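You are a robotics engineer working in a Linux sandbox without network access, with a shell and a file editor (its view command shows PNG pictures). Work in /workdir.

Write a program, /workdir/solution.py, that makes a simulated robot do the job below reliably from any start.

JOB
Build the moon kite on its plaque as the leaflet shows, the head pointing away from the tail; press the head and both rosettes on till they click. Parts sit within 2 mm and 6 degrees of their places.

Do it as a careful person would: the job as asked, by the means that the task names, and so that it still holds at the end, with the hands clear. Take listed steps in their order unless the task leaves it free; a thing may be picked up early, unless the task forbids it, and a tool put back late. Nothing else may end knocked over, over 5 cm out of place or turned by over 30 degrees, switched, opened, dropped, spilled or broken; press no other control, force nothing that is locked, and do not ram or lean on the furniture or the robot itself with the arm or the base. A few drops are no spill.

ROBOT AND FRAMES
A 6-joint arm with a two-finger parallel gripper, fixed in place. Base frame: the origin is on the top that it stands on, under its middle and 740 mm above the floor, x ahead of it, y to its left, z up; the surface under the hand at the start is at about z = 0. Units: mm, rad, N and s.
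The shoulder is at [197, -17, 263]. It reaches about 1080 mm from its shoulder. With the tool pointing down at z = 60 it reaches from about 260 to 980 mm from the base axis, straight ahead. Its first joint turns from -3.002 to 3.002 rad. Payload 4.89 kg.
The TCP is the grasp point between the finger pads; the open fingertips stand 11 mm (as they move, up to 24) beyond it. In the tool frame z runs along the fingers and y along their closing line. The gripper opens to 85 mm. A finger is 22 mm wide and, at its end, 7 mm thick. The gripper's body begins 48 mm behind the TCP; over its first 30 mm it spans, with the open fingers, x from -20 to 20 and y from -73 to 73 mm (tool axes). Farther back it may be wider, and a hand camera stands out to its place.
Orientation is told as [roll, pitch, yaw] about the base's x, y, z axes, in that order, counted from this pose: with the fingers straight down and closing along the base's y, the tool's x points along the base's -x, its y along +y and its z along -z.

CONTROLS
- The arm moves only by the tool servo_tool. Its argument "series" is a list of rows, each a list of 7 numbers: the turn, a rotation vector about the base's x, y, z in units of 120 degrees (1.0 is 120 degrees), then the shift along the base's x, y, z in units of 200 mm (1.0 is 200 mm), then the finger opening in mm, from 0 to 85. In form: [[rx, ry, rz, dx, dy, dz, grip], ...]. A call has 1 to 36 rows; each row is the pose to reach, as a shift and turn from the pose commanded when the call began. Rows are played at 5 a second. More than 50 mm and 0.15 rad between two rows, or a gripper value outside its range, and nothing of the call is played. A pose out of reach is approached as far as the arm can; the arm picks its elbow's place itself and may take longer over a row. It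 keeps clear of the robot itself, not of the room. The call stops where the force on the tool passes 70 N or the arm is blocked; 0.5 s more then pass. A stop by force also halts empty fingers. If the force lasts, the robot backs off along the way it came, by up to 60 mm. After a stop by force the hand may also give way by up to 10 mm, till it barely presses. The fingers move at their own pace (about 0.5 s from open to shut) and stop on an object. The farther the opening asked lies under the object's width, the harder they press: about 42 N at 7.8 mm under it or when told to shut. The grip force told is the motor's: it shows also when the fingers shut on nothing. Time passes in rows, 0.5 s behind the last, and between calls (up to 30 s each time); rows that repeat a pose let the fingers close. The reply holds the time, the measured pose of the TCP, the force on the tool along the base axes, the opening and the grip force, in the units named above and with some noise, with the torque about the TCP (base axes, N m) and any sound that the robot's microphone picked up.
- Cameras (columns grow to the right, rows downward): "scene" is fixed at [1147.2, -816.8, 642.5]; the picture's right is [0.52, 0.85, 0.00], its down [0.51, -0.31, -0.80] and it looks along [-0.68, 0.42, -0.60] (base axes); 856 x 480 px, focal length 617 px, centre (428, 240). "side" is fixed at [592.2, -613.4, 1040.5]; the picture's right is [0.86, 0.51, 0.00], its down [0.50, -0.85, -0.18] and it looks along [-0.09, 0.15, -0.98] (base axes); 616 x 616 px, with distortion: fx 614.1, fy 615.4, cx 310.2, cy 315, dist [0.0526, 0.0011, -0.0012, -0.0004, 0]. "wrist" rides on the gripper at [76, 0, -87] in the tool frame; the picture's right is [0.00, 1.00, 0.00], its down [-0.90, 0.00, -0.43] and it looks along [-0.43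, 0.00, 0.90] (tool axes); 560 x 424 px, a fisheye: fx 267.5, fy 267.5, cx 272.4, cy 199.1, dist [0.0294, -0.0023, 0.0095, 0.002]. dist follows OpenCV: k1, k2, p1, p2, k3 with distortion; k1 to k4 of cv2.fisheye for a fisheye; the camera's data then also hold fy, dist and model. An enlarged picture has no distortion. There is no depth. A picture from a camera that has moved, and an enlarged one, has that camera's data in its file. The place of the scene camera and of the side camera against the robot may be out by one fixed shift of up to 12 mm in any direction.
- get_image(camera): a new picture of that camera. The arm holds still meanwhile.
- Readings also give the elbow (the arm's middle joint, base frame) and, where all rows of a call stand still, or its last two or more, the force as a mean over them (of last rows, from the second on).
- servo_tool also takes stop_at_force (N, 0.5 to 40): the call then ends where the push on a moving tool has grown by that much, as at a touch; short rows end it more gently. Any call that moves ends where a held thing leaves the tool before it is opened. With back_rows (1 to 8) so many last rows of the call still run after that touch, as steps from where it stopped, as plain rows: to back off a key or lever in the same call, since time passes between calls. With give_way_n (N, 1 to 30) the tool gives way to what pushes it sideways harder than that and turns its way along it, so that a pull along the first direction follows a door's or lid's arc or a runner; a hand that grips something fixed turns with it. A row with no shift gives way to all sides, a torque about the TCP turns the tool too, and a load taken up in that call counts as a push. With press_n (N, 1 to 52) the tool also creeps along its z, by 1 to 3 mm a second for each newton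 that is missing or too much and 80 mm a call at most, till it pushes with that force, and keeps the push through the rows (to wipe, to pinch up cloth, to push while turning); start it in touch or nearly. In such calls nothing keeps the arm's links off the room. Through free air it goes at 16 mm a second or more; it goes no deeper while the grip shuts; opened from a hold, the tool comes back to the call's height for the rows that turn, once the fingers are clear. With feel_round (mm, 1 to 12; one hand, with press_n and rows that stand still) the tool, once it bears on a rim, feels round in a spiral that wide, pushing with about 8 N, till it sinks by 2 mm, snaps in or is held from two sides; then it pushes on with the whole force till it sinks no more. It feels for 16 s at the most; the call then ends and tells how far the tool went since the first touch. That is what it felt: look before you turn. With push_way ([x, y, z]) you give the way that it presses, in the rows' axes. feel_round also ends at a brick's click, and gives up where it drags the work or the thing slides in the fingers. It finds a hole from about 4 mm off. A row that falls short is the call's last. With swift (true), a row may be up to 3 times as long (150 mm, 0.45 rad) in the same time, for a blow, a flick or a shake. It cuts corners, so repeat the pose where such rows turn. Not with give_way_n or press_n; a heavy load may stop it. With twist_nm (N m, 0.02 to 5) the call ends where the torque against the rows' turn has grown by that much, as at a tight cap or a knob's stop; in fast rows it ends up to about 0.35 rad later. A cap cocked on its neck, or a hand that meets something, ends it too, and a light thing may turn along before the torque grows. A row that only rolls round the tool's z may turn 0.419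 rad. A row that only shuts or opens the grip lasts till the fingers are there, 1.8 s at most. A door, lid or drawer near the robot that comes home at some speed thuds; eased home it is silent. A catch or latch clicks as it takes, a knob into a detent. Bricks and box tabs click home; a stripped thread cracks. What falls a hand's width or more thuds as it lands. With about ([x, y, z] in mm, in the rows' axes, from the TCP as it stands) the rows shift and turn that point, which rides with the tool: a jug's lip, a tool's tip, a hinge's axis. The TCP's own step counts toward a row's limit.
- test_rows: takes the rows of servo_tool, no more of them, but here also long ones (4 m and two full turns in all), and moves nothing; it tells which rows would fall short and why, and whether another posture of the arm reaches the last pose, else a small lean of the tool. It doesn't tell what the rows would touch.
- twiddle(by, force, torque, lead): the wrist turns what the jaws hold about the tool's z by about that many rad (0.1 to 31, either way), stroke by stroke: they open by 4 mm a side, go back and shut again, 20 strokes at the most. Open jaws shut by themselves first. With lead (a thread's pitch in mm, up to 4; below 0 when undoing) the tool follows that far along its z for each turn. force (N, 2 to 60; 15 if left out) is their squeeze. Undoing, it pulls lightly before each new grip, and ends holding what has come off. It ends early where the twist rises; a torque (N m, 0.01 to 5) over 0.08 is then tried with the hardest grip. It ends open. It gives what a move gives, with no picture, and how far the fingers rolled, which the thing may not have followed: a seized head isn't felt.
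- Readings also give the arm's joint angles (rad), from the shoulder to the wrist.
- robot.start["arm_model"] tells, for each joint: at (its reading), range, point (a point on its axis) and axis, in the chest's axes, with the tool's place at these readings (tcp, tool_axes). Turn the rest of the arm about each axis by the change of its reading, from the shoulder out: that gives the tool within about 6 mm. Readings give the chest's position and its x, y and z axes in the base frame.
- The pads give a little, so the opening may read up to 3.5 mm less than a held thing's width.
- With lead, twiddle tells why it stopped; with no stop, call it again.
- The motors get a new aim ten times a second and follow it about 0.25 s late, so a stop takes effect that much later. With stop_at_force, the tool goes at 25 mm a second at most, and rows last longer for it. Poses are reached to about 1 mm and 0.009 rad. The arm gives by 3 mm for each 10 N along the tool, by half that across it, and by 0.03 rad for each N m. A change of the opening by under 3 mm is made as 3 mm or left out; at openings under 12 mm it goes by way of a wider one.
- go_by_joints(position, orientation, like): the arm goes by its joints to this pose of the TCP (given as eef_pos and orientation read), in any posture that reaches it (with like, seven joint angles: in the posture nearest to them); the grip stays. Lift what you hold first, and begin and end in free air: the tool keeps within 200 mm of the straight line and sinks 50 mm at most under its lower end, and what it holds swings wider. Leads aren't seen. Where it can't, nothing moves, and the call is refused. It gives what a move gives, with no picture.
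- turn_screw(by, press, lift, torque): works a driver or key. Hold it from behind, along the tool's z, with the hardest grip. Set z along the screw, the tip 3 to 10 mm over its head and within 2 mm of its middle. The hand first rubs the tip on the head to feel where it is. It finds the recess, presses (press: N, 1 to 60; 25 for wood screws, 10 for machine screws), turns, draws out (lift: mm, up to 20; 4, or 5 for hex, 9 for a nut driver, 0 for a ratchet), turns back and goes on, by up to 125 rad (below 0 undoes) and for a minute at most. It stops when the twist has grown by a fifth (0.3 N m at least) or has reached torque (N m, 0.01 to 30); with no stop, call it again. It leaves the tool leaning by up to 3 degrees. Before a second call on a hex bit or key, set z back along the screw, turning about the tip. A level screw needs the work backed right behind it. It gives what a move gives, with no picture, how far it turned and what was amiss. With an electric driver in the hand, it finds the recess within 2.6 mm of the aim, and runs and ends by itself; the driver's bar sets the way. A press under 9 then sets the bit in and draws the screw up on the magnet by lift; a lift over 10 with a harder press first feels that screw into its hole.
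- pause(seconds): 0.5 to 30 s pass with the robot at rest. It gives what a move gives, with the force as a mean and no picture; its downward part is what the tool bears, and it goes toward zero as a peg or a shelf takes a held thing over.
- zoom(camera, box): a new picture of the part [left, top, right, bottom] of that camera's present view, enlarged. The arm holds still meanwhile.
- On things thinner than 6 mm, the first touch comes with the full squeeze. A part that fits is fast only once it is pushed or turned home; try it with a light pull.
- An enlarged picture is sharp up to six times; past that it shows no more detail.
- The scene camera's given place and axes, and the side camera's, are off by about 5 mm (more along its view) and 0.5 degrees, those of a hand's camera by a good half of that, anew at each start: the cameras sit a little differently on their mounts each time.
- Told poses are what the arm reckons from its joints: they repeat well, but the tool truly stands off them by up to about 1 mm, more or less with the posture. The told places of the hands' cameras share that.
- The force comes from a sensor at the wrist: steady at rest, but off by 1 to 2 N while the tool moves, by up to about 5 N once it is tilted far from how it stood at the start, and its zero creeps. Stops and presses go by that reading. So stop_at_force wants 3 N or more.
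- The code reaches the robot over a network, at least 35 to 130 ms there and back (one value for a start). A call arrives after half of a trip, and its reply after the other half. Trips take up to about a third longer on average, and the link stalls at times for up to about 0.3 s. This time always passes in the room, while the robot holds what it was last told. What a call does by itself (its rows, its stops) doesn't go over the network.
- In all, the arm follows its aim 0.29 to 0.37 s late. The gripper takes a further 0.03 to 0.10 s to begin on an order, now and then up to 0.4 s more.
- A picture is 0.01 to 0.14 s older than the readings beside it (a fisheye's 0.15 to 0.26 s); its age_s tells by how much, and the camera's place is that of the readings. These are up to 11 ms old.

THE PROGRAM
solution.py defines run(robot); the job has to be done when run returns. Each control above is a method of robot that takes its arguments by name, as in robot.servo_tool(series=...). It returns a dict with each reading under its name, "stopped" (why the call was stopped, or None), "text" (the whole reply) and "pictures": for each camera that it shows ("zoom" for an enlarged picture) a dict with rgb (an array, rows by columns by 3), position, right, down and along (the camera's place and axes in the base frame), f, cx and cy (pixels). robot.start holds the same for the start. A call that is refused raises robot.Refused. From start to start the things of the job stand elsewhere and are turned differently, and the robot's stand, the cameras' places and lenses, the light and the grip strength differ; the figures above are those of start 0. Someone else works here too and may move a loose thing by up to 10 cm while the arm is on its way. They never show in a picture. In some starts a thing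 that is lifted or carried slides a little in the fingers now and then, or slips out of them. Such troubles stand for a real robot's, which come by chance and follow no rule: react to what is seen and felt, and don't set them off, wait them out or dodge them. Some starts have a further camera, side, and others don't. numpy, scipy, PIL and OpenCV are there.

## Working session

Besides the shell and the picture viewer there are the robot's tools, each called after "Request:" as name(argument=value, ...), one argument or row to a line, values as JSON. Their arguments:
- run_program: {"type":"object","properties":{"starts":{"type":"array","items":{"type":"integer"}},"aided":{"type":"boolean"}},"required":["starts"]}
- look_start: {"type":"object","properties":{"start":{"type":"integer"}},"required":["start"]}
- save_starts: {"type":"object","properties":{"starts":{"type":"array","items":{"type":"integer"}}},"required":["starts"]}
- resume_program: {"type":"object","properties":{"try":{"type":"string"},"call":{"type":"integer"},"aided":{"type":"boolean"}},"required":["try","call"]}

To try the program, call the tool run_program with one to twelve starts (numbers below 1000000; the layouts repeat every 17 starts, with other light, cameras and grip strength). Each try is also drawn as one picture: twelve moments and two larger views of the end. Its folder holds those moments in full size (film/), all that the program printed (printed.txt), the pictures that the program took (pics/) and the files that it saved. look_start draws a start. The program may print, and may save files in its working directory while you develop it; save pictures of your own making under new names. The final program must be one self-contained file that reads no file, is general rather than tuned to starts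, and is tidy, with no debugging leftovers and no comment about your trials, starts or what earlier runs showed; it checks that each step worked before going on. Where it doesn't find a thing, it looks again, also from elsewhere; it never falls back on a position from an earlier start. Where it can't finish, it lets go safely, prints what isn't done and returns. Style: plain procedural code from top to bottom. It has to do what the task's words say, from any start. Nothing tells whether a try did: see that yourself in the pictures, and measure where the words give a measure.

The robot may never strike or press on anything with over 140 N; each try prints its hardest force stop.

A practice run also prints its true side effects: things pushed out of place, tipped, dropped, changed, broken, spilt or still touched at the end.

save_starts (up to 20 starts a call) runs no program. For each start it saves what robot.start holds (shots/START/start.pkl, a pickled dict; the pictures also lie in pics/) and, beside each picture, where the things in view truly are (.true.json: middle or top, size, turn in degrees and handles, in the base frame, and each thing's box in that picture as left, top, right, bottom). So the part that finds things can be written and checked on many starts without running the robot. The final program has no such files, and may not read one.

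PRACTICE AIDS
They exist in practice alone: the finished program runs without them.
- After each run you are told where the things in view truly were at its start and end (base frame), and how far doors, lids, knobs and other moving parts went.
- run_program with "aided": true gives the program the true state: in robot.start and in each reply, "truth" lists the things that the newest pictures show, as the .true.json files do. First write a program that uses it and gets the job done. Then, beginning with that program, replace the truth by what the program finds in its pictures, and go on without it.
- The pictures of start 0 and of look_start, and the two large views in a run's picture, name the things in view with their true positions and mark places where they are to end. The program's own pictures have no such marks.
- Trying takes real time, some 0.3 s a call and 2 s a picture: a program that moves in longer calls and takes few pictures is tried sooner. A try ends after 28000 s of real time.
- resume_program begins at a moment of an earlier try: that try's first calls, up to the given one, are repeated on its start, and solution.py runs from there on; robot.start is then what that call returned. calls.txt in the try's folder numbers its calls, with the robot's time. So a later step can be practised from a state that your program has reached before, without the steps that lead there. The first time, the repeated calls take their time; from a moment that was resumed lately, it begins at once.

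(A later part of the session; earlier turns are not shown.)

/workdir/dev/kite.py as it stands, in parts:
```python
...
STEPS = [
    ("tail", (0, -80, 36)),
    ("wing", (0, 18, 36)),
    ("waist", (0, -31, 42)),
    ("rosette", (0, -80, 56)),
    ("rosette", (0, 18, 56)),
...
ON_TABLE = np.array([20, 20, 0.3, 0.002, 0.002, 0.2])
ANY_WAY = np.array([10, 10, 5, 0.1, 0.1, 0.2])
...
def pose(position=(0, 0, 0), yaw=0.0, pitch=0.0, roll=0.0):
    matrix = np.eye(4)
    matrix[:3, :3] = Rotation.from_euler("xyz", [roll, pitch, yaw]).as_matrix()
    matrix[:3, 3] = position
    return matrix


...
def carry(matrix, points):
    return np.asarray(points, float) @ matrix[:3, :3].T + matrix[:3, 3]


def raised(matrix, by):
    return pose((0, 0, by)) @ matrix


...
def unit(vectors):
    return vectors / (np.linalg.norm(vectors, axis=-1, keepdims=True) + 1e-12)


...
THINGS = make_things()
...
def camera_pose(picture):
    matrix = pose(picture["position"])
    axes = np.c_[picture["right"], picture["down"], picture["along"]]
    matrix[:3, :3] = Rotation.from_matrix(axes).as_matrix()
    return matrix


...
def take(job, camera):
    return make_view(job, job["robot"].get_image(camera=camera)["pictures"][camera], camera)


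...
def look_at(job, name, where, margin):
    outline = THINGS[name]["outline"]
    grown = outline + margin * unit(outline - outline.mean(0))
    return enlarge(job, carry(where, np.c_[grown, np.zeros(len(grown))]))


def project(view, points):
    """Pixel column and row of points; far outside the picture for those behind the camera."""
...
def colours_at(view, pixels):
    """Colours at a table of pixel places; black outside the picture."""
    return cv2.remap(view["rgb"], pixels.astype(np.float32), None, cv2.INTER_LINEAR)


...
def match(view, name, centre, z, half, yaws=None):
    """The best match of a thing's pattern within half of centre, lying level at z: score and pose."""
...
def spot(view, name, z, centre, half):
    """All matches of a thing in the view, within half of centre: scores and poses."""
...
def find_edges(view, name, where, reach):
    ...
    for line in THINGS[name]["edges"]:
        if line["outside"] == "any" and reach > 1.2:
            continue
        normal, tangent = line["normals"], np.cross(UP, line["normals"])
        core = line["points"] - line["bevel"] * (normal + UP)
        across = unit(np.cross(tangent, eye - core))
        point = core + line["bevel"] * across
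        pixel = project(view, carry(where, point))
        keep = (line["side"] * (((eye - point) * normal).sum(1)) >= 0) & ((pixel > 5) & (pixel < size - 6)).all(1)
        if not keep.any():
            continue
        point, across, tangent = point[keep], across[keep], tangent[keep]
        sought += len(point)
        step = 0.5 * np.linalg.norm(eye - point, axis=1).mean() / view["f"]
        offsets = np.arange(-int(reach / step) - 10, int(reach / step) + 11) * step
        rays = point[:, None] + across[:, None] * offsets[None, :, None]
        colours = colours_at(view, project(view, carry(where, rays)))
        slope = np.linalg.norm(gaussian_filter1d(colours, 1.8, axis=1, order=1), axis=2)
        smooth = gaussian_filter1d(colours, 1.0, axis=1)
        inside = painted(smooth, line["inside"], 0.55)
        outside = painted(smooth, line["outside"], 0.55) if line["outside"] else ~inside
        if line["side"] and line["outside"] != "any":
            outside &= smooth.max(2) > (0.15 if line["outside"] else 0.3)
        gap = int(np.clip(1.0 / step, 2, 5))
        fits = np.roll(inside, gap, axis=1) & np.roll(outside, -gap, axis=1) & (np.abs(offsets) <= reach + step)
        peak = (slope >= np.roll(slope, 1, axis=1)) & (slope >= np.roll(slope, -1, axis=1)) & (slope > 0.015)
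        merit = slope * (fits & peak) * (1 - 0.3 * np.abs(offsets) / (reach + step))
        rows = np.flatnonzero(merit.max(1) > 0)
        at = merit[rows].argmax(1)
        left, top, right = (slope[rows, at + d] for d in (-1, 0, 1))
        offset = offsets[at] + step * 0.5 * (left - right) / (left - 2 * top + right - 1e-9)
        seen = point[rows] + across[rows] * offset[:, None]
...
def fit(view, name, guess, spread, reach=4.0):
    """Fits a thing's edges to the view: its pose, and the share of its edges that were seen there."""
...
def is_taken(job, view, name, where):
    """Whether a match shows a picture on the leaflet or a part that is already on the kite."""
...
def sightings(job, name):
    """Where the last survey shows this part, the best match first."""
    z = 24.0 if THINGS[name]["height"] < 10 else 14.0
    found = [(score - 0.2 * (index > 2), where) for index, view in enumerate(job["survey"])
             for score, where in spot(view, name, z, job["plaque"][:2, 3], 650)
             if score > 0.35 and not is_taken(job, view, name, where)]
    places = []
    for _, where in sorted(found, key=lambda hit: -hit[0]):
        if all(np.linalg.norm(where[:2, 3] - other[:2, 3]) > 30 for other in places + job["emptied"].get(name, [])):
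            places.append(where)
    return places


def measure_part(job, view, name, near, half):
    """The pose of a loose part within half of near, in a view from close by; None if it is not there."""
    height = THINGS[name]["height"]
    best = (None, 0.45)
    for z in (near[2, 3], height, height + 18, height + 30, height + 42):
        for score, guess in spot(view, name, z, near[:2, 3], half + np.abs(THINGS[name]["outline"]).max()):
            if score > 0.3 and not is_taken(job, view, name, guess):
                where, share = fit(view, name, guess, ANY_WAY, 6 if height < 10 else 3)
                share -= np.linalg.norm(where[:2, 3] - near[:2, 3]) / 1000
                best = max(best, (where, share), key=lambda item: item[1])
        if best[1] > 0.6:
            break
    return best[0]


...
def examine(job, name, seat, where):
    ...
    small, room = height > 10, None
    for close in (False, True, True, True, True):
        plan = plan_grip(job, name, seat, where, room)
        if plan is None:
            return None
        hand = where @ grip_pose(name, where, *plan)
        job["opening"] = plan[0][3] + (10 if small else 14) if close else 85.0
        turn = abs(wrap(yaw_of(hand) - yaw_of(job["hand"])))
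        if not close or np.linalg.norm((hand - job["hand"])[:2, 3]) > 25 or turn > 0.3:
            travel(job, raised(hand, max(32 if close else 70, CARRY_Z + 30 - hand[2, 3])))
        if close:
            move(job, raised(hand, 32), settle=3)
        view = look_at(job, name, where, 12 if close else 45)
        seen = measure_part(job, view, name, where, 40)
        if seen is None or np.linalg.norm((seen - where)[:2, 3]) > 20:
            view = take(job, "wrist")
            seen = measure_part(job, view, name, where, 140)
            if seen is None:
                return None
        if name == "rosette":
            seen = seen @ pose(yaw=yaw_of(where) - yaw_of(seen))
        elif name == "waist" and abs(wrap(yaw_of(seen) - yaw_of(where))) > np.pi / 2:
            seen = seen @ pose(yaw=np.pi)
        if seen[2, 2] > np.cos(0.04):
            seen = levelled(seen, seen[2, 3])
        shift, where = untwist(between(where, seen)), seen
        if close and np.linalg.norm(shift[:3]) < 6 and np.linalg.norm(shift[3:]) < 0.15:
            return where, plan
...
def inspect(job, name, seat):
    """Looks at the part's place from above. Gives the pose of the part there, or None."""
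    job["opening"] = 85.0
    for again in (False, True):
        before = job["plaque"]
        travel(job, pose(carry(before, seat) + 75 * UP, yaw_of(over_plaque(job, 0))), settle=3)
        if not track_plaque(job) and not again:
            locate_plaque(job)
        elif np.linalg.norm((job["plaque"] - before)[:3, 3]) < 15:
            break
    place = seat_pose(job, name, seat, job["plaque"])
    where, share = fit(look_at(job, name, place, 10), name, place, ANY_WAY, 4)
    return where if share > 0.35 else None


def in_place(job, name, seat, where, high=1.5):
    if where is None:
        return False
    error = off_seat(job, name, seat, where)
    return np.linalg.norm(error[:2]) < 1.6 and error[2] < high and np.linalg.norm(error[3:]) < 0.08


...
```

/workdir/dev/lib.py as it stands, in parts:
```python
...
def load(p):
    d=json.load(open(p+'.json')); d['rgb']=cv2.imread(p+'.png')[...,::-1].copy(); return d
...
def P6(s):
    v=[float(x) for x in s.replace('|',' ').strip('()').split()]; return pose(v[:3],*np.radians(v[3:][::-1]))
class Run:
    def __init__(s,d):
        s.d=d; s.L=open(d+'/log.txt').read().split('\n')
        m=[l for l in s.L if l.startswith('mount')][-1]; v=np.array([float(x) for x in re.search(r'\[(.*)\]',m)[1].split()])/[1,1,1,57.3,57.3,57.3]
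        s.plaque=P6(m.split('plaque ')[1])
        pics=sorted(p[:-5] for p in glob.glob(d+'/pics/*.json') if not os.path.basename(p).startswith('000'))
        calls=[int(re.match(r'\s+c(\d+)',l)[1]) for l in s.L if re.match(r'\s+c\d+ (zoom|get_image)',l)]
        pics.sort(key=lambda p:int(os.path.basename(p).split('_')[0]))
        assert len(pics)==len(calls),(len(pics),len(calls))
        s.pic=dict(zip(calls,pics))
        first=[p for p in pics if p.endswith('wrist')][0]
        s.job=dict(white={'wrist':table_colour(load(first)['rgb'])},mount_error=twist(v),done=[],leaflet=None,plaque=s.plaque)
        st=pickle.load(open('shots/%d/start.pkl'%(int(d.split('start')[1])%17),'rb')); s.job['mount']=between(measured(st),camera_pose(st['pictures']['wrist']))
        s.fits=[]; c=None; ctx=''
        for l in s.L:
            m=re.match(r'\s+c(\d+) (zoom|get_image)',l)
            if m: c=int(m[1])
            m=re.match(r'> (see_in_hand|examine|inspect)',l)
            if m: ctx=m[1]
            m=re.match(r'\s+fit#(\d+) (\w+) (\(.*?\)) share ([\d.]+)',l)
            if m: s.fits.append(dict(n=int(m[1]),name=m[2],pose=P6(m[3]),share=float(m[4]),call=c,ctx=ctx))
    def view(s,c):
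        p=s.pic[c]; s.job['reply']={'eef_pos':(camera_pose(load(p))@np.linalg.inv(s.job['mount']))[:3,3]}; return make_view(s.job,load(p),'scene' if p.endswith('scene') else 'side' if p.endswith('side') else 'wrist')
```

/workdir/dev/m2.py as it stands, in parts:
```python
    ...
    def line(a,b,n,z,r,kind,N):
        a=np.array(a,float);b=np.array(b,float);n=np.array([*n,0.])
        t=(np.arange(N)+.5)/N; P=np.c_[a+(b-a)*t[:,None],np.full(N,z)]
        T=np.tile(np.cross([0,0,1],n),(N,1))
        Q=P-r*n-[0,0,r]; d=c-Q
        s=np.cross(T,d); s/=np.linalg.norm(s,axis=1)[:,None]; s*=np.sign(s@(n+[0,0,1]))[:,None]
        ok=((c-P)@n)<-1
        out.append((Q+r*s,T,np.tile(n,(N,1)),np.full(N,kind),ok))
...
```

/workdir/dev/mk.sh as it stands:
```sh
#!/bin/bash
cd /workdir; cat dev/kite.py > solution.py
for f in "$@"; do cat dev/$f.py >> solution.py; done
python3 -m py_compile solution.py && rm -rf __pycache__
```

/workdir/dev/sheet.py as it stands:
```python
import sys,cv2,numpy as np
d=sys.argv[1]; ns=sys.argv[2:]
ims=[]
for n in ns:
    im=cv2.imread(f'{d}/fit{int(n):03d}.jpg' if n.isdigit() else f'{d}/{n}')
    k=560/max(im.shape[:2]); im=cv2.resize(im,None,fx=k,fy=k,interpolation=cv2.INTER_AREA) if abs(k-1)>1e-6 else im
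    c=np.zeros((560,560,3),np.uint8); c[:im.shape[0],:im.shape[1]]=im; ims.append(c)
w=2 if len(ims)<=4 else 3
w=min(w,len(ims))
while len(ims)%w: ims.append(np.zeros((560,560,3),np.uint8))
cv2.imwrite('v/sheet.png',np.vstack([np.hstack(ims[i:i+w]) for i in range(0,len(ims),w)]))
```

View /workdir/v/sheet.png

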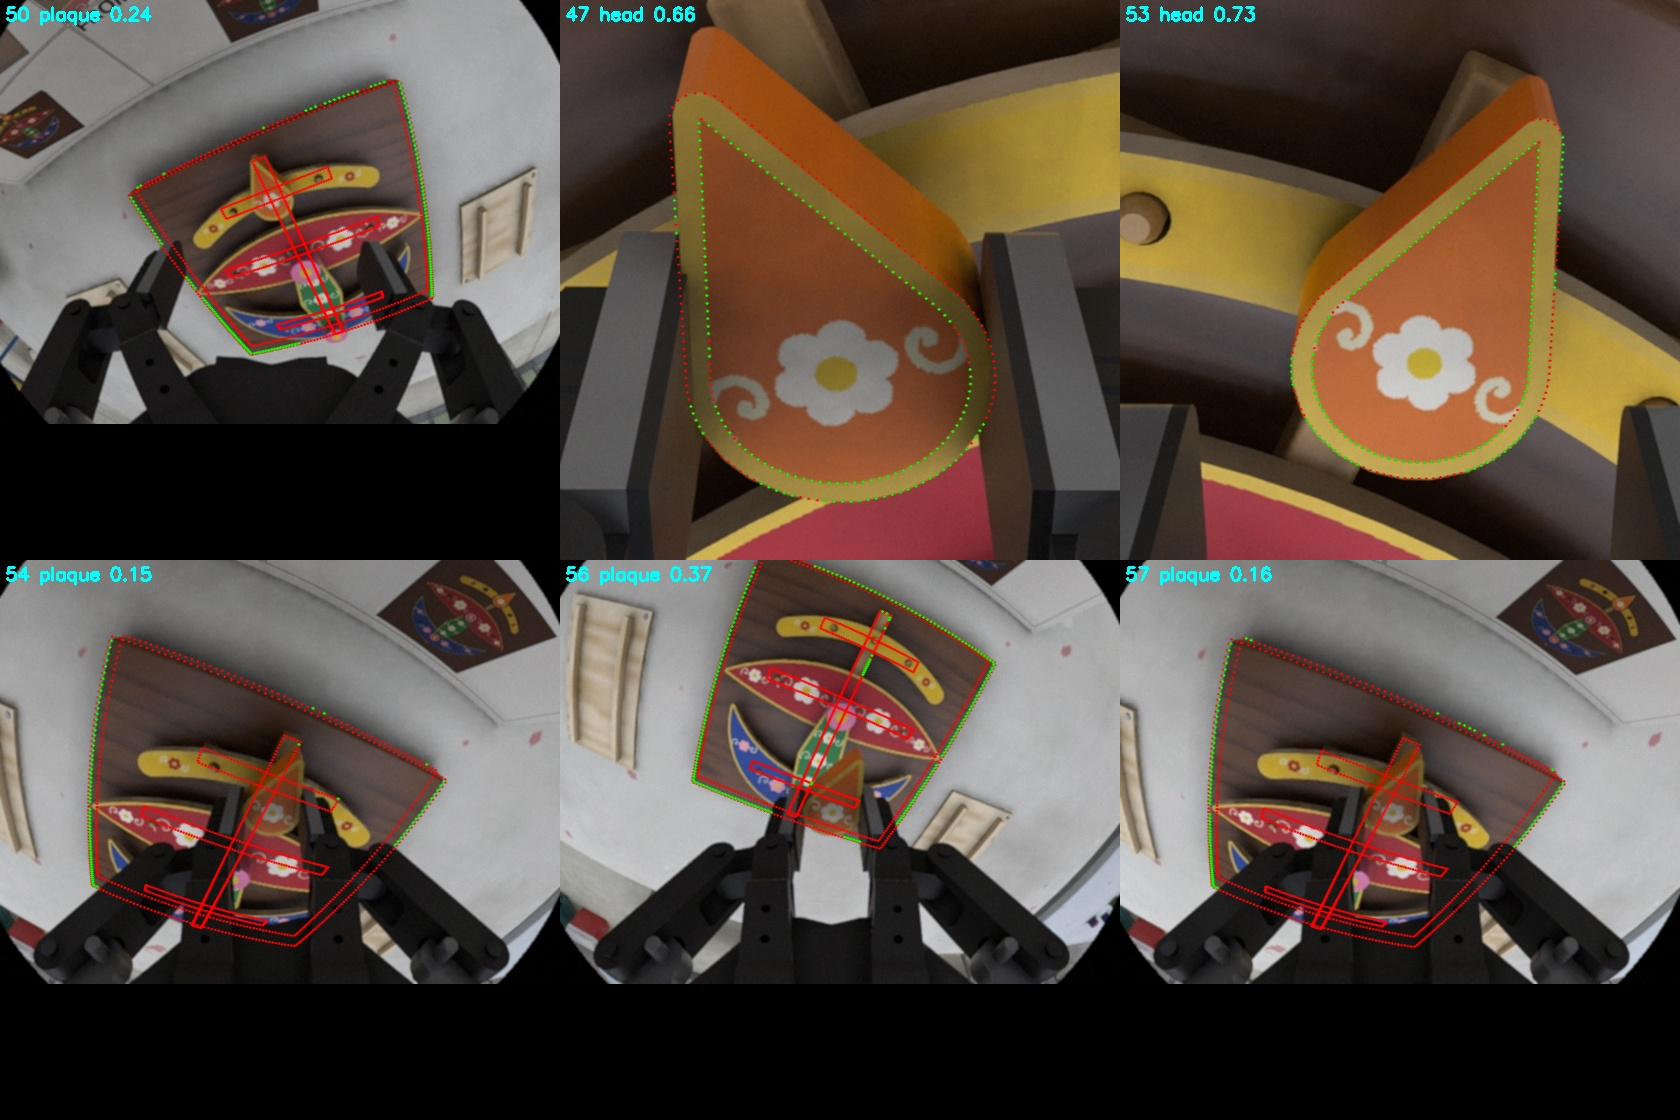

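```bash
cd /workdir && cat > dev/t13.py <<'EOF'
from lib import *
r=Run('runs/010_start10')
f=[f for f in r.fits if f['n']==54][0]; v=r.view(f['call']); P=r.plaque
for x in (-80,0,80):
    pts=carry(P,[(x,y,20) for y in np.arange(112,140,1.5)])
    px=project(v,pts); c=colours_at(v,px[None]); h=cv2.cvtColor(c,cv2.COLOR_RGB2HSV)[0]
    print(x); 
    for p,a,y in zip(px,h,np.arange(112,140,1.5)): print('  ',y,p,a)
im=np.clip(v['rgb'][60:230,100:460,::-1]*200,0,255).astype(np.uint8)
cv2.imwrite('v/a.png',cv2.resize(im,None,fx=4,fy=4,interpolation=cv2.INTER_NEAREST))
EOF
python3 dev/t13.py
```

```text
-80
   112.0 [162.13 118.87] [18.98  0.31  0.44]
   113.5 [162.85 116.42] [19.25  0.32  0.44]
   115.0 [163.58 113.95] [18.18  0.31  0.43]
   116.5 [164.33 111.47] [16.67  0.33  0.43]
   118.0 [165.08 108.98] [17.22  0.34  0.44]
   119.5 [165.84 106.48] [19.02  0.36  0.44]
   121.0 [166.61 103.97] [17.33  0.35  0.44]
   122.5 [167.4  101.45] [24.47  0.37  0.41]
   124.0 [168.19  98.93] [20.58  0.46  0.36]
   125.5 [169.    96.39] [19.42  0.49  0.29]
   127.0 [169.81  93.84] [23.72  0.28  0.35]
   128.5 [170.64  91.29] [26.3   0.18  0.33]
   130.0 [171.47  88.73] [36.67  0.07  0.32]
   131.5 [172.32  86.16] [37.28  0.06  0.35]
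   133.0 [173.18  83.59] [1.02 0.03 0.39]
   134.5 [174.04  81.01] [11.4   0.04  0.43]
   136.0 [174.92  78.42] [20.69  0.04  0.47]
   137.5 [175.81  75.83] [20.68  0.03  0.5 ]
   139.0 [176.7   73.23] [41.84  0.03  0.52]
0
   112.0 [291.79 170.61] [22.25  0.43  0.25]
   113.5 [292.9  168.36] [23.03  0.4   0.26]
   115.0 [294.02 166.1 ] [20.41  0.39  0.29]
   116.5 [295.14 163.82] [21.91  0.4   0.3 ]
   118.0 [296.28 161.53] [20.95  0.39  0.31]
   119.5 [297.41 159.24] [17.39  0.38  0.33]
   121.0 [298.55 156.93] [23.58  0.4   0.34]
   122.5 [299.7  154.61] [20.82  0.41  0.35]
   124.0 [300.85 152.27] [22.32  0.49  0.31]
   125.5 [302.01 149.93] [20.09  0.48  0.29]
   127.0 [303.17 147.58] [18.32  0.24  0.37]
   128.5 [304.34 145.22] [25.63  0.13  0.39]
   130.0 [305.51 142.85] [42.53  0.05  0.4 ]
   131.5 [306.68 140.47] [19.06  0.02  0.41]
   133.0 [307.86 138.08] [19.06  0.01  0.45]
   134.5 [309.04 135.68] [32.72  0.02  0.49]
   136.0 [310.23 133.27] [358.41   0.01   0.53]
   137.5 [311.41 130.86] [22.17  0.02  0.56]
   139.0 [312.61 128.44] [64.65  0.02  0.56]
80
   112.0 [398.14 217.64] [16.27  0.25  0.57]
   113.5 [399.35 215.83] [13.65  0.25  0.56]
   115.0 [400.56 214.02] [14.47  0.25  0.57]
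   116.5 [401.77 212.2 ] [16.19  0.26  0.57]
   118.0 [402.98 210.37] [16.84  0.25  0.56]
   119.5 [404.2  208.53] [14.25  0.25  0.57]
   121.0 [405.41 206.69] [13.69  0.25  0.57]
   122.5 [406.62 204.83] [15.73  0.28  0.55]
   124.0 [407.84 202.96] [19.33  0.38  0.46]
   125.5 [409.05 201.09] [20.29  0.44  0.37]
   127.0 [410.26 199.21] [20.39  0.18  0.44]
   128.5 [411.48 197.32] [25.39  0.11  0.44]
   130.0 [412.69 195.42] [5.58 0.04 0.45]
   131.5 [413.9  193.51] [77.04  0.02  0.5 ]
   133.0 [415.11 191.6 ] [93.5   0.01  0.56]
   134.5 [416.32 189.68] [38.94  0.02  0.62]
   136.0 [417.53 187.75] [99.51  0.01  0.68]
   137.5 [418.73 185.82] [131.74   0.02   0.73]
   139.0 [419.94 183.88] [138.95   0.01   0.77]
```

View /workdir/v/a.png

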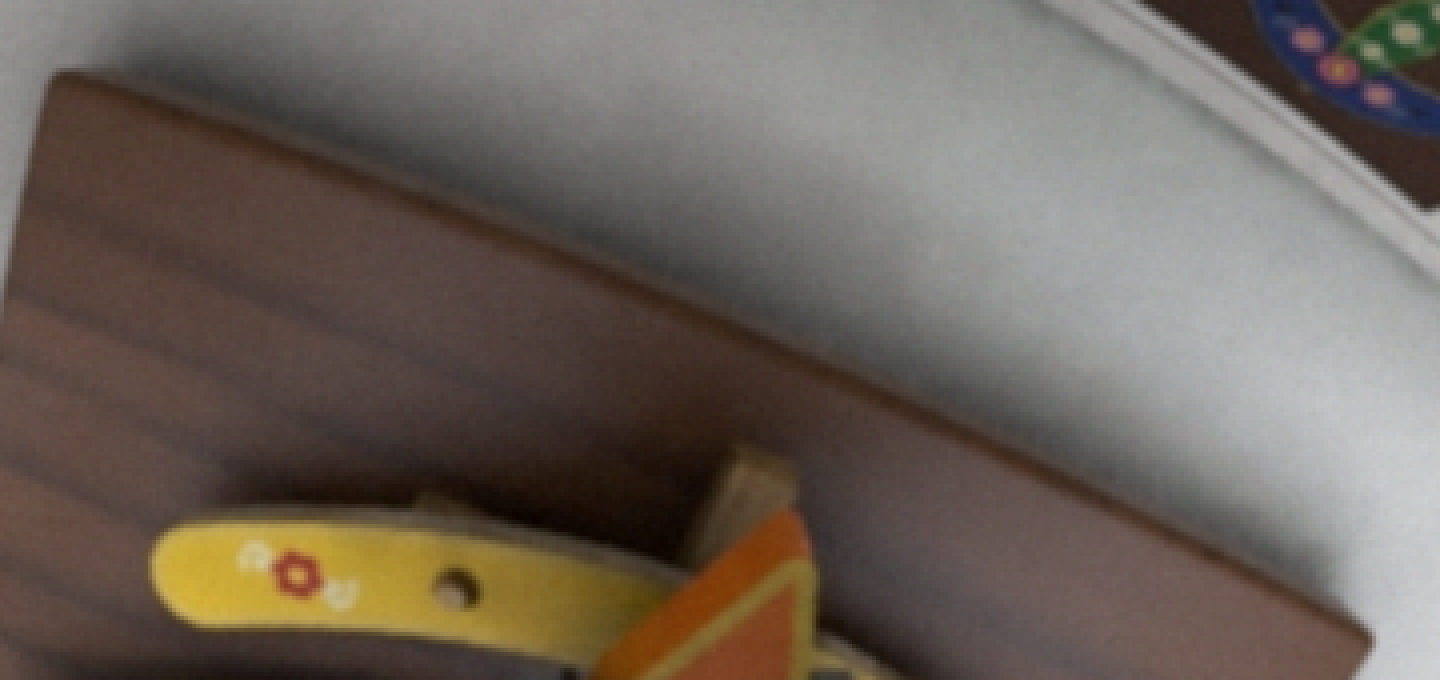

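```bash
cd /workdir && cp dev/kite.py dev/kite_v2.py && cat > dev/t14.py <<'EOF'
from lib import *
import kite,inspect as I
src=I.getsource(kite.find_edges)
base=list(THINGS['plaque']['edges'])
def variant(gapexpr,graze):
    s=src.replace("gap = int(np.clip(1.0 / step, 2, 5))","gap = "+gapexpr)
    s=s.replace("keep = (line[\"side\"] * (((eye - point) * normal).sum(1)) >= 0)","keep = (line[\"side\"] * (unit(eye - point) * normal).sum(1) >= %f * (line[\"side\"] > 0))"%graze)
    exec(s,kite.__dict__)
def edges_after(n):
    e=list(base)
    for name,seat in STEPS[:n]:
        pl=pose(seat,np.pi/2 if name=='waist' else 0)
        if name!='rosette': e+=[dict(l,points=carry(pl,l['points']),normals=l['normals']@pl[:3,:3].T) for l in THINGS[name]['edges']]
    return e
cases=[]
for d in sorted(glob.glob('runs/010_start*')):
    r=Run(d); n=0; last=None; seen=None
    idx={f['n']:f for f in r.fits}; ctx=None
    for l in r.L:
        m=re.match(r'> fetch (\w+) \((.*)\)',l)
        if m: n=[i for i,s in enumerate(STEPS) if s==(m[1],eval(m[2]))][0]
        m=re.match(r'\s+fit#(\d+) (\w+)',l)
        if m:
            f=idx[int(m[1])]
            if m[2]=='plaque': last=f
            else: seen=f
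        if l.startswith('< put_on True'): cases.append((r,n,last,seen))
pickle.dump([(r.d,n,l,s,r.view(l['call']),r.plaque) for r,n,l,s in cases],open('/tmp/trk.pkl','wb'))
C=pickle.load(open('/tmp/trk.pkl','rb'))
def report(tag,fn):
    E=[]
    for d,n,l,s,v,P in C:
        w=fn(n,v,P); e=carry(np.linalg.inv(w),s['pose'][:3,3])[:2]-STEPS[n][1][:2]; E.append(e)
    E=np.array(E); N=np.array([c[1] for c in C])
    print(tag,'rms %.2f max %.2f'%(np.sqrt((E**2).sum(1).mean()),np.linalg.norm(E,axis=1).max()),' '.join('%d:(%.2f %.2f)%.2f'%(k,*E[N==k].mean(0),np.linalg.norm(E[N==k],axis=1).max()) for k in range(7)))
report('calibrated',lambda n,v,P:P)
for parts in (0,1):
  for g,gr in [("int(np.clip(1.0 / step, 2, 5))",0),("int(np.clip(1.0 / step, 3, 5))",0),("int(np.clip(1.0 / step, 3, 5))",.2),("4",.2)]:
    variant(g,gr)
    def fn(n,v,P):
        THINGS['plaque']['edges']=edges_after(n*parts); return kite.fit(v,'plaque',P,ON_TABLE,3)[0]
    report(f'{parts} {g[-8:]} {gr}',fn)
    r=Run('runs/010_start7'); f=[f for f in r.fits if f['n']==4][0]
    if not parts: print('    tail share',kite.fit(r.view(30),'tail',f['pose'],ANY_WAY,6)[1],kite.fit(r.view(29),'tail',f['pose'],ANY_WAY,6)[1])
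EOF
python3 dev/t14.py
```

```text
calibrated rms 0.59 max 1.29 0:(-0.21 -0.15)1.29 1:(0.11 -0.26)0.77 2:(0.13 0.10)1.13 3:(0.03 -0.35)1.11 4:(0.03 -0.18)0.73 5:(0.15 -0.25)0.69 6:(0.32 -0.09)1.13
0 , 2, 5)) 0 rms 0.93 max 2.10 0:(-0.01 0.11)1.69 1:(0.12 0.05)2.10 2:(-0.72 -0.39)1.68 3:(0.28 -0.53)1.23 4:(-0.01 -0.33)0.99 5:(-0.13 0.09)1.90 6:(-0.13 -0.40)1.61
    tail share 0.18444444444444444 0.900497512437811
0 , 3, 5)) 0 rms 0.93 max 2.10 0:(0.00 0.05)1.69 1:(0.12 0.05)2.10 2:(-0.75 -0.39)1.70 3:(0.26 -0.55)1.25 4:(-0.01 -0.33)0.99 5:(-0.12 0.08)1.86 6:(-0.12 -0.42)1.55
    tail share 0.11804008908685969 0.900497512437811
0 , 3, 5)) 0.2 rms 1.08 max 2.78 0:(0.00 0.05)1.69 1:(0.12 0.05)2.10 2:(-0.75 -0.39)1.70 3:(0.26 -0.55)1.25 4:(-0.01 -0.33)0.99 5:(-0.12 0.08)1.86 6:(-0.15 -0.94)2.78
    tail share 0.11804008908685969 0.900497512437811
0 4 0.2 rms 1.32 max 5.11 0:(-0.00 0.04)1.69 1:(0.11 0.05)2.10 2:(-0.77 -0.39)1.70 3:(0.25 -0.57)1.28 4:(-0.01 -0.32)0.99 5:(-0.11 0.08)1.84 6:(-0.15 -0.14)5.11
    tail share 0.23660714285714285 0.900497512437811
1 , 2, 5)) 0 rms 1.03 max 2.33 0:(-0.01 0.11)1.69 1:(0.17 0.14)2.33 2:(-0.87 -0.39)2.18 3:(0.34 -0.53)1.11 4:(-0.04 -0.22)0.77 5:(-0.12 0.20)1.91 6:(-0.32 -0.58)1.82
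1 , 3, 5)) 0 rms 1.02 max 2.35 0:(0.00 0.05)1.69 1:(0.17 0.14)2.35 2:(-0.87 -0.39)2.19 3:(0.34 -0.46)0.96 4:(-0.04 -0.22)0.77 5:(-0.10 0.21)1.90 6:(-0.32 -0.57)1.81
1 , 3, 5)) 0.2 rms 1.03 max 2.35 0:(0.00 0.05)1.69 1:(0.17 0.14)2.35 2:(-0.87 -0.39)2.19 3:(0.34 -0.46)0.96 4:(-0.04 -0.22)0.77 5:(-0.10 0.21)1.90 6:(-0.29 -0.57)1.83
1 4 0.2 rms 1.04 max 2.39 0:(-0.00 0.04)1.69 1:(0.17 0.19)2.39 2:(-0.88 -0.41)2.19 3:(0.34 -0.47)1.00 4:(-0.04 -0.23)0.77 5:(-0.07 0.19)1.88 6:(-0.28 -0.57)1.83
```

```bash
cd /workdir && python3 - <<'EOF'
s=open('dev/lib.py').read()
s=s.replace("s.fits=[]; c=None; ctx=''","s.fits=[]; c=None; ctx=''; s.eef={}; e=None")
s=s.replace("""            if m: c=int(m[1])
""","""            if m: c=int(m[1]); s.eef[c]=e
            m=re.match(r'\\s+c\\d+ servo_tool.* t\\d+ (\\[.*?\\])',l)
            if m: e=eval(m[1])
""")
s=s.replace("{'eef_pos':(camera_pose(load(p))@np.linalg.inv(s.job['mount']))[:3,3]}","{'eef_pos':s.eef[c]}")
open('dev/lib.py','w').write(s)
EOF
python3 dev/t14.py; python3 dev/sheet.py runs/010_start7 4 7
```

```text
calibrated rms 0.59 max 1.29 0:(-0.21 -0.15)1.29 1:(0.11 -0.26)0.77 2:(0.13 0.10)1.13 3:(0.03 -0.35)1.11 4:(0.03 -0.18)0.73 5:(0.15 -0.25)0.69 6:(0.32 -0.09)1.13
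0 , 2, 5)) 0 rms 0.40 max 0.94 0:(-0.02 -0.09)0.51 1:(0.12 -0.18)0.60 2:(0.04 -0.09)0.48 3:(0.14 -0.35)0.74 4:(0.01 -0.08)0.54 5:(-0.00 -0.11)0.93 6:(0.14 -0.16)0.94
    tail share 0.21603563474387527 0.900497512437811
0 , 3, 5)) 0 rms 0.40 max 0.91 0:(-0.01 -0.15)0.49 1:(0.12 -0.18)0.60 2:(0.00 -0.09)0.44 3:(0.12 -0.37)0.76 4:(0.01 -0.08)0.54 5:(0.01 -0.11)0.88 6:(0.15 -0.17)0.91
    tail share 0.11383928571428571 0.900497512437811
0 , 3, 5)) 0.2 rms 0.55 max 2.22 0:(-0.01 -0.15)0.49 1:(0.12 -0.18)0.60 2:(0.00 -0.09)0.44 3:(0.12 -0.37)0.76 4:(0.01 -0.08)0.54 5:(0.01 -0.11)0.88 6:(0.13 -0.66)2.22
    tail share 0.11383928571428571 0.900497512437811
0 4 0.2 rms 0.52 max 1.86 0:(-0.01 -0.16)0.48 1:(0.11 -0.17)0.58 2:(-0.01 -0.08)0.43 3:(0.11 -0.39)0.77 4:(0.01 -0.07)0.54 5:(0.01 -0.11)0.86 6:(0.13 -0.62)1.86
    tail share 0.23608017817371937 0.900497512437811
1 , 2, 5)) 0 rms 0.49 max 1.04 0:(-0.02 -0.09)0.51 1:(0.17 -0.08)0.42 2:(-0.11 -0.09)0.78 3:(0.21 -0.35)0.99 4:(-0.02 0.03)0.48 5:(0.01 0.02)0.82 6:(-0.07 -0.34)1.04
1 , 3, 5)) 0 rms 0.48 max 1.02 0:(-0.01 -0.15)0.49 1:(0.17 -0.08)0.43 2:(-0.11 -0.08)0.72 3:(0.20 -0.28)0.90 4:(-0.02 0.03)0.48 5:(0.03 0.02)0.81 6:(-0.07 -0.33)1.02
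1 , 3, 5)) 0.2 rms 0.48 max 1.03 0:(-0.01 -0.15)0.49 1:(0.17 -0.08)0.43 2:(-0.11 -0.08)0.72 3:(0.20 -0.28)0.90 4:(-0.02 0.03)0.48 5:(0.03 0.02)0.81 6:(-0.04 -0.33)1.03
1 4 0.2 rms 0.49 max 1.03 0:(-0.01 -0.16)0.48 1:(0.17 -0.03)0.43 2:(-0.12 -0.11)0.76 3:(0.20 -0.30)0.88 4:(-0.02 0.03)0.48 5:(0.06 0.01)0.89 6:(-0.04 -0.33)1.03
```

View /workdir/v/sheet.png

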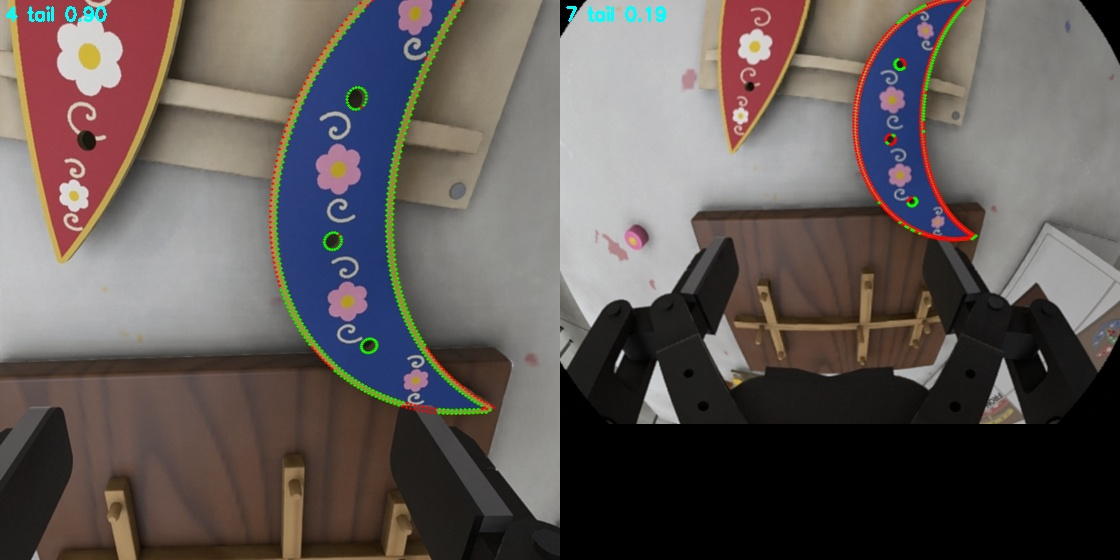

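```bash
cd /workdir && cat > dev/t15.py <<'EOF'
from lib import *
for d in sorted(glob.glob('runs/010_start*'))+sorted(glob.glob('runs/009_start[034]')):
    r=Run(d); calls=sorted(r.pic); 
    sv=[c for c in calls if r.pic[c].endswith('wrist')][:3]; sv+=[c for c in calls if c>sv[-1] and r.pic[c][-4:] in('side','cene')][:2]
    views=[r.view(c) for c in sv]
    m=[l for l in r.L if l.startswith('< find_leaflet')][-1]; r.job['leaflet']=P6(re.search(r'\(.*\)',m)[0])
    true={}
    nm=None
    for l in r.L:
        m=re.match(r'> fetch (\w+)',l)
        if m: nm=m[1]
        m=re.match(r'< fetch (\(.*\))',l)
        if m: true.setdefault(nm,[]).append(P6(m[1])[:2,3])
    print(d)
    for name in ('tail','wing','waist','rosette','bow','head'):
        z=24 if THINGS[name]['height']<10 else 14; T=[];F=[]
        for i,v in enumerate(views):
            for s,w in spot(v,name,z,r.plaque[:2,3],650):
                if s>.3 and not is_taken(r.job,v,name,w):
                    e=min(np.linalg.norm(w[:2,3]-t) for t in true[name])
                    (T if e<35 else F).append('%d:%.2f'%(i,s)+('' if e<35 else '(%d,%d)'%tuple(w[:2,3])))
        print('  ',name,*T,' | FALSE',*F)
EOF
python3 dev/t15.py
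```

```text
runs/010_start10
   tail 0:0.65 2:0.62 3:0.67 4:0.73  | FALSE 4:0.55(216,-52)
   wing 0:0.58 3:0.60 4:0.66  | FALSE
   waist 0:0.52 1:0.51 2:0.50 3:0.42 4:0.61  | FALSE
   rosette 0:0.45 1:0.40 3:0.34 3:0.36 4:0.54 4:0.52  | FALSE
   bow 0:0.76 1:0.81 2:0.79 3:0.83 4:0.80  | FALSE 1:0.49(997,89)
   head 0:0.47 1:0.49 2:0.48 3:0.41 4:0.65  | FALSE
runs/010_start5
   tail 0:0.68 2:0.67 3:0.66  | FALSE 3:0.57(-72,333) 4:0.80(119,-572) 4:0.71(606,-465) 4:0.66(360,-232)
   wing 0:0.63 2:0.56 3:0.61  | FALSE
   waist 0:0.57 1:0.55 2:0.56 3:0.56 4:0.57  | FALSE
   rosette 0:0.46 0:0.39 1:0.41 1:0.38 2:0.53 2:0.54 3:0.35 3:0.35 4:0.54 4:0.56  | FALSE
   bow 0:0.82 1:0.80 2:0.80 3:0.81 4:0.80  | FALSE
   head 0:0.59 1:0.42 3:0.55 4:0.58  | FALSE
runs/010_start6
   tail 0:0.68 2:0.66 4:0.71  | FALSE 3:0.64(248,-301) 4:0.62(43,-252) 4:0.78(246,105)
   wing 0:0.61 2:0.47 3:0.58 4:0.64  | FALSE
   waist 0:0.58 1:0.59 2:0.57 3:0.50 4:0.58  | FALSE
   rosette 0:0.30 0:0.33 1:0.32 3:0.35 3:0.36 4:0.44 4:0.39  | FALSE
   bow 0:0.69 1:0.43 2:0.71 3:0.82 4:0.79  | FALSE 0:0.57(1031,58) 1:0.64(1088,176)
   head 0:0.54 3:0.63 4:0.53  | FALSE
runs/010_start7
   tail 0:0.68 2:0.65 3:0.60 4:0.68  | FALSE 3:0.60(-87,333) 4:0.60(224,-114) 4:0.47(414,308)
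   wing 0:0.61 2:0.37 3:0.53 4:0.61  | FALSE
   waist 0:0.54 1:0.53 2:0.54 3:0.49 4:0.53  | FALSE
   rosette 0:0.30 1:0.41 2:0.31 3:0.50 4:0.40 4:0.36  | FALSE
   bow 0:0.80 1:0.83 2:0.81 3:0.78 4:0.82  | FALSE
   head 0:0.50 1:0.65 2:0.44 3:0.50 4:0.52  | FALSE
runs/010_start8
   tail 0:0.68 2:0.66 3:0.68 4:0.71  | FALSE 3:0.58(102,268)
   wing 0:0.62 2:0.42 3:0.63 4:0.64  | FALSE
   waist 0:0.57 1:0.55 2:0.55 3:0.50 4:0.59  | FALSE
   rosette 0:0.47 1:0.46 3:0.30 3:0.44 4:0.54 4:0.48  | FALSE
   bow 0:0.79 1:0.78 2:0.82 3:0.83 4:0.78  | FALSE
   head 0:0.64 1:0.60 3:0.66 4:0.53  | FALSE
runs/010_start9
   tail 0:0.69 2:0.66 3:0.73 4:0.70  | FALSE 4:0.58(254,-121) 4:0.58(431,317)
   wing 0:0.59 2:0.57 3:0.68 4:0.62  | FALSE
   waist 0:0.58 1:0.59 2:0.58 3:0.57 4:0.55  | FALSE
   rosette 0:0.35 1:0.31 2:0.46 3:0.39 3:0.39 4:0.50 4:0.41  | FALSE
   bow 0:0.73 1:0.82 2:0.76 3:0.80 4:0.81  | FALSE
   head 0:0.46 1:0.46 2:0.50 3:0.49  | FALSE
runs/009_start0
   tail 0:0.70 2:0.70 3:0.70 4:0.70  | FALSE
   wing 0:0.63 2:0.42 3:0.64 4:0.63  | FALSE
   waist 0:0.61 1:0.60 2:0.61 3:0.66 4:0.57  | FALSE
   rosette 0:0.53 0:0.45 1:0.35 1:0.37 2:0.42 2:0.53 3:0.49 3:0.47 4:0.51 4:0.50  | FALSE
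   bow 0:0.79 1:0.82 2:0.80 3:0.78 4:0.81  | FALSE 1:0.68(1076,173)
   head 0:0.68 1:0.66 3:0.57 4:0.51  | FALSE
runs/009_start3
   tail 0:0.64 2:0.63 3:0.66 4:0.70  | FALSE 4:0.82(250,-700) 4:0.69(643,-568) 4:0.63(478,-340)
   wing 0:0.61 2:0.59 3:0.62 4:0.63  | FALSE
   waist 0:0.51 1:0.49 2:0.52 3:0.55 4:0.57  | FALSE
   rosette 0:0.40 2:0.31 3:0.42 3:0.37 4:0.49 4:0.52  | FALSE
   bow 0:0.82 1:0.83 2:0.82 3:0.82 4:0.80  | FALSE 1:0.71(1062,213)
   head 0:0.57 1:0.47 2:0.57 3:0.61 4:0.59  | FALSE
runs/009_start4
   tail 0:0.70 2:0.69 3:0.62 4:0.72  | FALSE
   wing 0:0.64 2:0.50 3:0.59 4:0.66  | FALSE
   waist 0:0.60 1:0.61 2:0.62 3:0.56 4:0.59  | FALSE
   rosette 0:0.42 0:0.45 1:0.38 2:0.36 2:0.52 3:0.52 3:0.46 4:0.48 4:0.48  | FALSE
   bow 0:0.80 1:0.82 2:0.82 3:0.84 4:0.80  | FALSE
   head 0:0.45 1:0.54 2:0.55 3:0.57 4:0.58  | FALSE
```

```bash
cd /workdir && grep -ho "STOP stopped in row [0-9]*: .\{0,60\}" runs/*/log.txt | sed 's/row [0-9]*/row N/' | cut -c1-75 | sort | uniq -c; grep -h "leant" runs/*/log.txt | cut -c1-400 | head -5; grep -h " | \| g [0-9.]* [0-9.]* [a-zA-Z]" runs/*/log.txt | grep servo_tool | sed 's/.* g [0-9.]* [0-9.]* //' | sed 's/[0-9.]\+/N/g' | sort | uniq -c
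```

```text
      5 STOP stopped in row N: the arm was blocked (upper arm on something outside)
      1 STOP stopped in row N: the force on the tool changed by as much as was ask 
    121 STOP stopped in row N: the force on the tool changed by as much as was aske
      6 STOP stopped in row N: the held thing left the tool; the commanded pose is 
  c170 servo_tool 20  t258 [920.9, -366.4, 114.1] [-0.021, 0.274, 1.372] F [1.5, 0.5, -0.3] STOP stopped in row 6: the arm was blocked (upper arm on something outside); the commanded pose is now the measured one g 54.8 0.1 out of reach, approached as far as the arm can: row 5 (row 5: joint 3 at its end (1 is at the shoulder); short by 1.0 mm and 0.07 rad) | the upper arm leant on something, up to 
  c171 servo_tool 22  t259 [922.9, -367.2, 124.7] [-0.039, 0.272, 1.344] F [1.6, -0.3, -0.5] STOP stopped in row 3: the arm was blocked (upper arm on something outside); the commanded pose is now the measured one g 54.8 0.0 out of reach, approached as far as the arm can: row 2 (row 2: joint 3 at its end (1 is at the shoulder); short by 3.0 mm and 0.122 rad) | the upper arm leant on something, up t
  c173 servo_tool 19  t260 [923.7, -367.8, 134.5] [-0.049, 0.27, 1.328] F [2.0, 0.3, -0.1] STOP stopped in row 2: the arm was blocked (upper arm on something outside); the commanded pose is now the measured one g 54.8 0.0 out of reach, approached as far as the arm can: row 2 (row 2: joint 3 at its end (1 is at the shoulder); short by 4.0 mm and 0.122 rad) | the upper arm leant on something, up to 
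  c174 servo_tool 28 {'stop_at_force': 5} t261 [925.3, -368.6, 144.5] [-0.067, 0.27, 1.309] F [1.4, 0.2, -0.8] STOP stopped in row 3: the arm was blocked (upper arm on something outside); the commanded pose is now the measured one g 54.8 0.0 out of reach, approached as far as the arm can: row 3 (row 3: joint 3 at its end (1 is at the shoulder); short by 5.0 mm and 0.105 rad) | the upper arm leant 
  c175 servo_tool 2  t262 [924.3, -367.6, 182.7] [-0.077, 0.271, 1.307] F [1.2, 0.1, -0.8]  g 54.8 0.2 out of reach, approached as far as the arm can: row 2 (row 2: joint 3 at its end (1 is at the shoulder); short by 17.0 mm and 0.0 rad) | the upper arm leant on something, up to 60 N | hardest press of base, trunk or arm so far: 84 N | stops so far: 4
    322 hardest press of base, trunk or arm so far: N N | stops so far: N
     36 heard: snap
     13 mean force: [-N, -N, N]
     15 mean force: [-N, N, N]
      2 mean force: [-N, N, N] | heard: snap
      3 mean force: [N, -N, N]
     15 mean force: [N, N, N]
      7 out of reach, approached as far as the arm can: row N (row N: joint N at its end (N is at the shoulder); short by N mm and N rad) | the upper arm leant on something, up to N N | hardest press of base, trunk or arm so far: N N | stops so far: N
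      4 out of reach, approached as far as the arm can: row N (row N: joint N at its end (N is at the shoulder); short by N mm and N rad) | the upper arm leant on something, up to N N | hardest press of base, trunk or arm so far: N N | stops so far: N | stopped in row N: the arm was blocked (upper arm on something outside); the commanded pose is now the measured one
    104 stopped in row N: the force on the tool changed by as much as was asked; the commanded pose now lies on the row's line, as far along as the tool got
      1 the upper arm leant on something, up to N N | hardest press of base, trunk or arm so far: N N | stops so far: N
      1 the upper arm leant on something, up to N N | hardest press of base, trunk or arm so far: N N | stops so far: N | stopped in row N: the arm was blocked (upper arm on something outside); the commanded pose is now the measured one
```

```bash
cd /workdir && python3 - <<'EOF'
s=open('dev/kite.py').read()
def rep(a,b,n=1):
    global s
    assert s.count(a)==n,(a,s.count(a))
    s=s.replace(a,b)
rep('''    """Where the last survey shows this part, the best match first."""
    z = 24.0 if THINGS[name]["height"] < 10 else 14.0
    found = [(score - 0.2 * (index > 2), where) for index, view in enumerate(job["survey"])
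             for score, where in spot(view, name, z, job["plaque"][:2, 3], 650)
             if score > 0.35 and not is_taken(job, view, name, where)]
    places = []
    for _, where in sorted(found, key=lambda hit: -hit[0]):
        if all(np.linalg.norm(where[:2, 3] - other[:2, 3]) > 30 for other in places + job["emptied"].get(name, [])):
            places.append(where)
    return places
''','''    """Where two or more views of the last survey show this part, the surest place first."""
    z = 24.0 if THINGS[name]["height"] < 10 else 14.0
    found = [(score * (1.0 if "hand" in view else 0.7), where) for view in job["survey"]
             for score, where in spot(view, name, z, job["plaque"][:2, 3], 650)
             if score > 0.22 and not is_taken(job, view, name, where)]
    found.sort(key=lambda hit: -hit[0])
    places = []
    while found:
        first = found[0][1]
        scores = [score for score, where in found if apart(where, first) < 25]
        if len(scores) > 1 and all(apart(first, other) > 20 for other in job["emptied"].get(name, [])):
            places.append((sum(scores), first))
        found = [(score, where) for score, where in found if apart(where, first) >= 25]
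    return [where for _, where in sorted(places, key=lambda place: -place[0])]
''')
rep('''def raised(matrix, by):''','''def apart(first, second):
    """The level distance between two poses."""
    return np.linalg.norm(first[:2, 3] - second[:2, 3])


def raised(matrix, by):''')
rep('''        view = look_at(job, name, where, 12 if close else 45)
        seen = measure_part(job, view, name, where, 40)
        if seen is None or np.linalg.norm((seen - where)[:2, 3]) > 20:
            view = take(job, "wrist")
            seen = measure_part(job, view, name, where, 140)
            if seen is None:
                return None
''','''        for margin in (12, 110) if close else (45, 110):
            view = look_at(job, name, where, margin)
            seen = measure_part(job, view, name, where, margin + 10)
            if seen is not None:
                break
        else:
            return None
''')
rep('''share -= np.linalg.norm(where[:2, 3] - near[:2, 3]) / 1000''','''share -= apart(where, near) / 1000''')
rep('''if not close or np.linalg.norm((hand - job["hand"])[:2, 3]) > 25 or turn > 0.3:''','''if not close or apart(hand, job["hand"]) > 25 or turn > 0.3:''')
rep('''elif np.linalg.norm((job["plaque"] - before)[:3, 3]) < 15:''','''elif apart(job["plaque"], before) < 15:''')
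rep('''np.linalg.norm(error[:2]) < 1.6 and error[2] < high''','''np.linalg.norm(error[:2]) < 3 and error[2] < high''')
open('dev/kite.py','w').write(s)
EOF
dev/mk.sh debug
```

```text
(no output)
```

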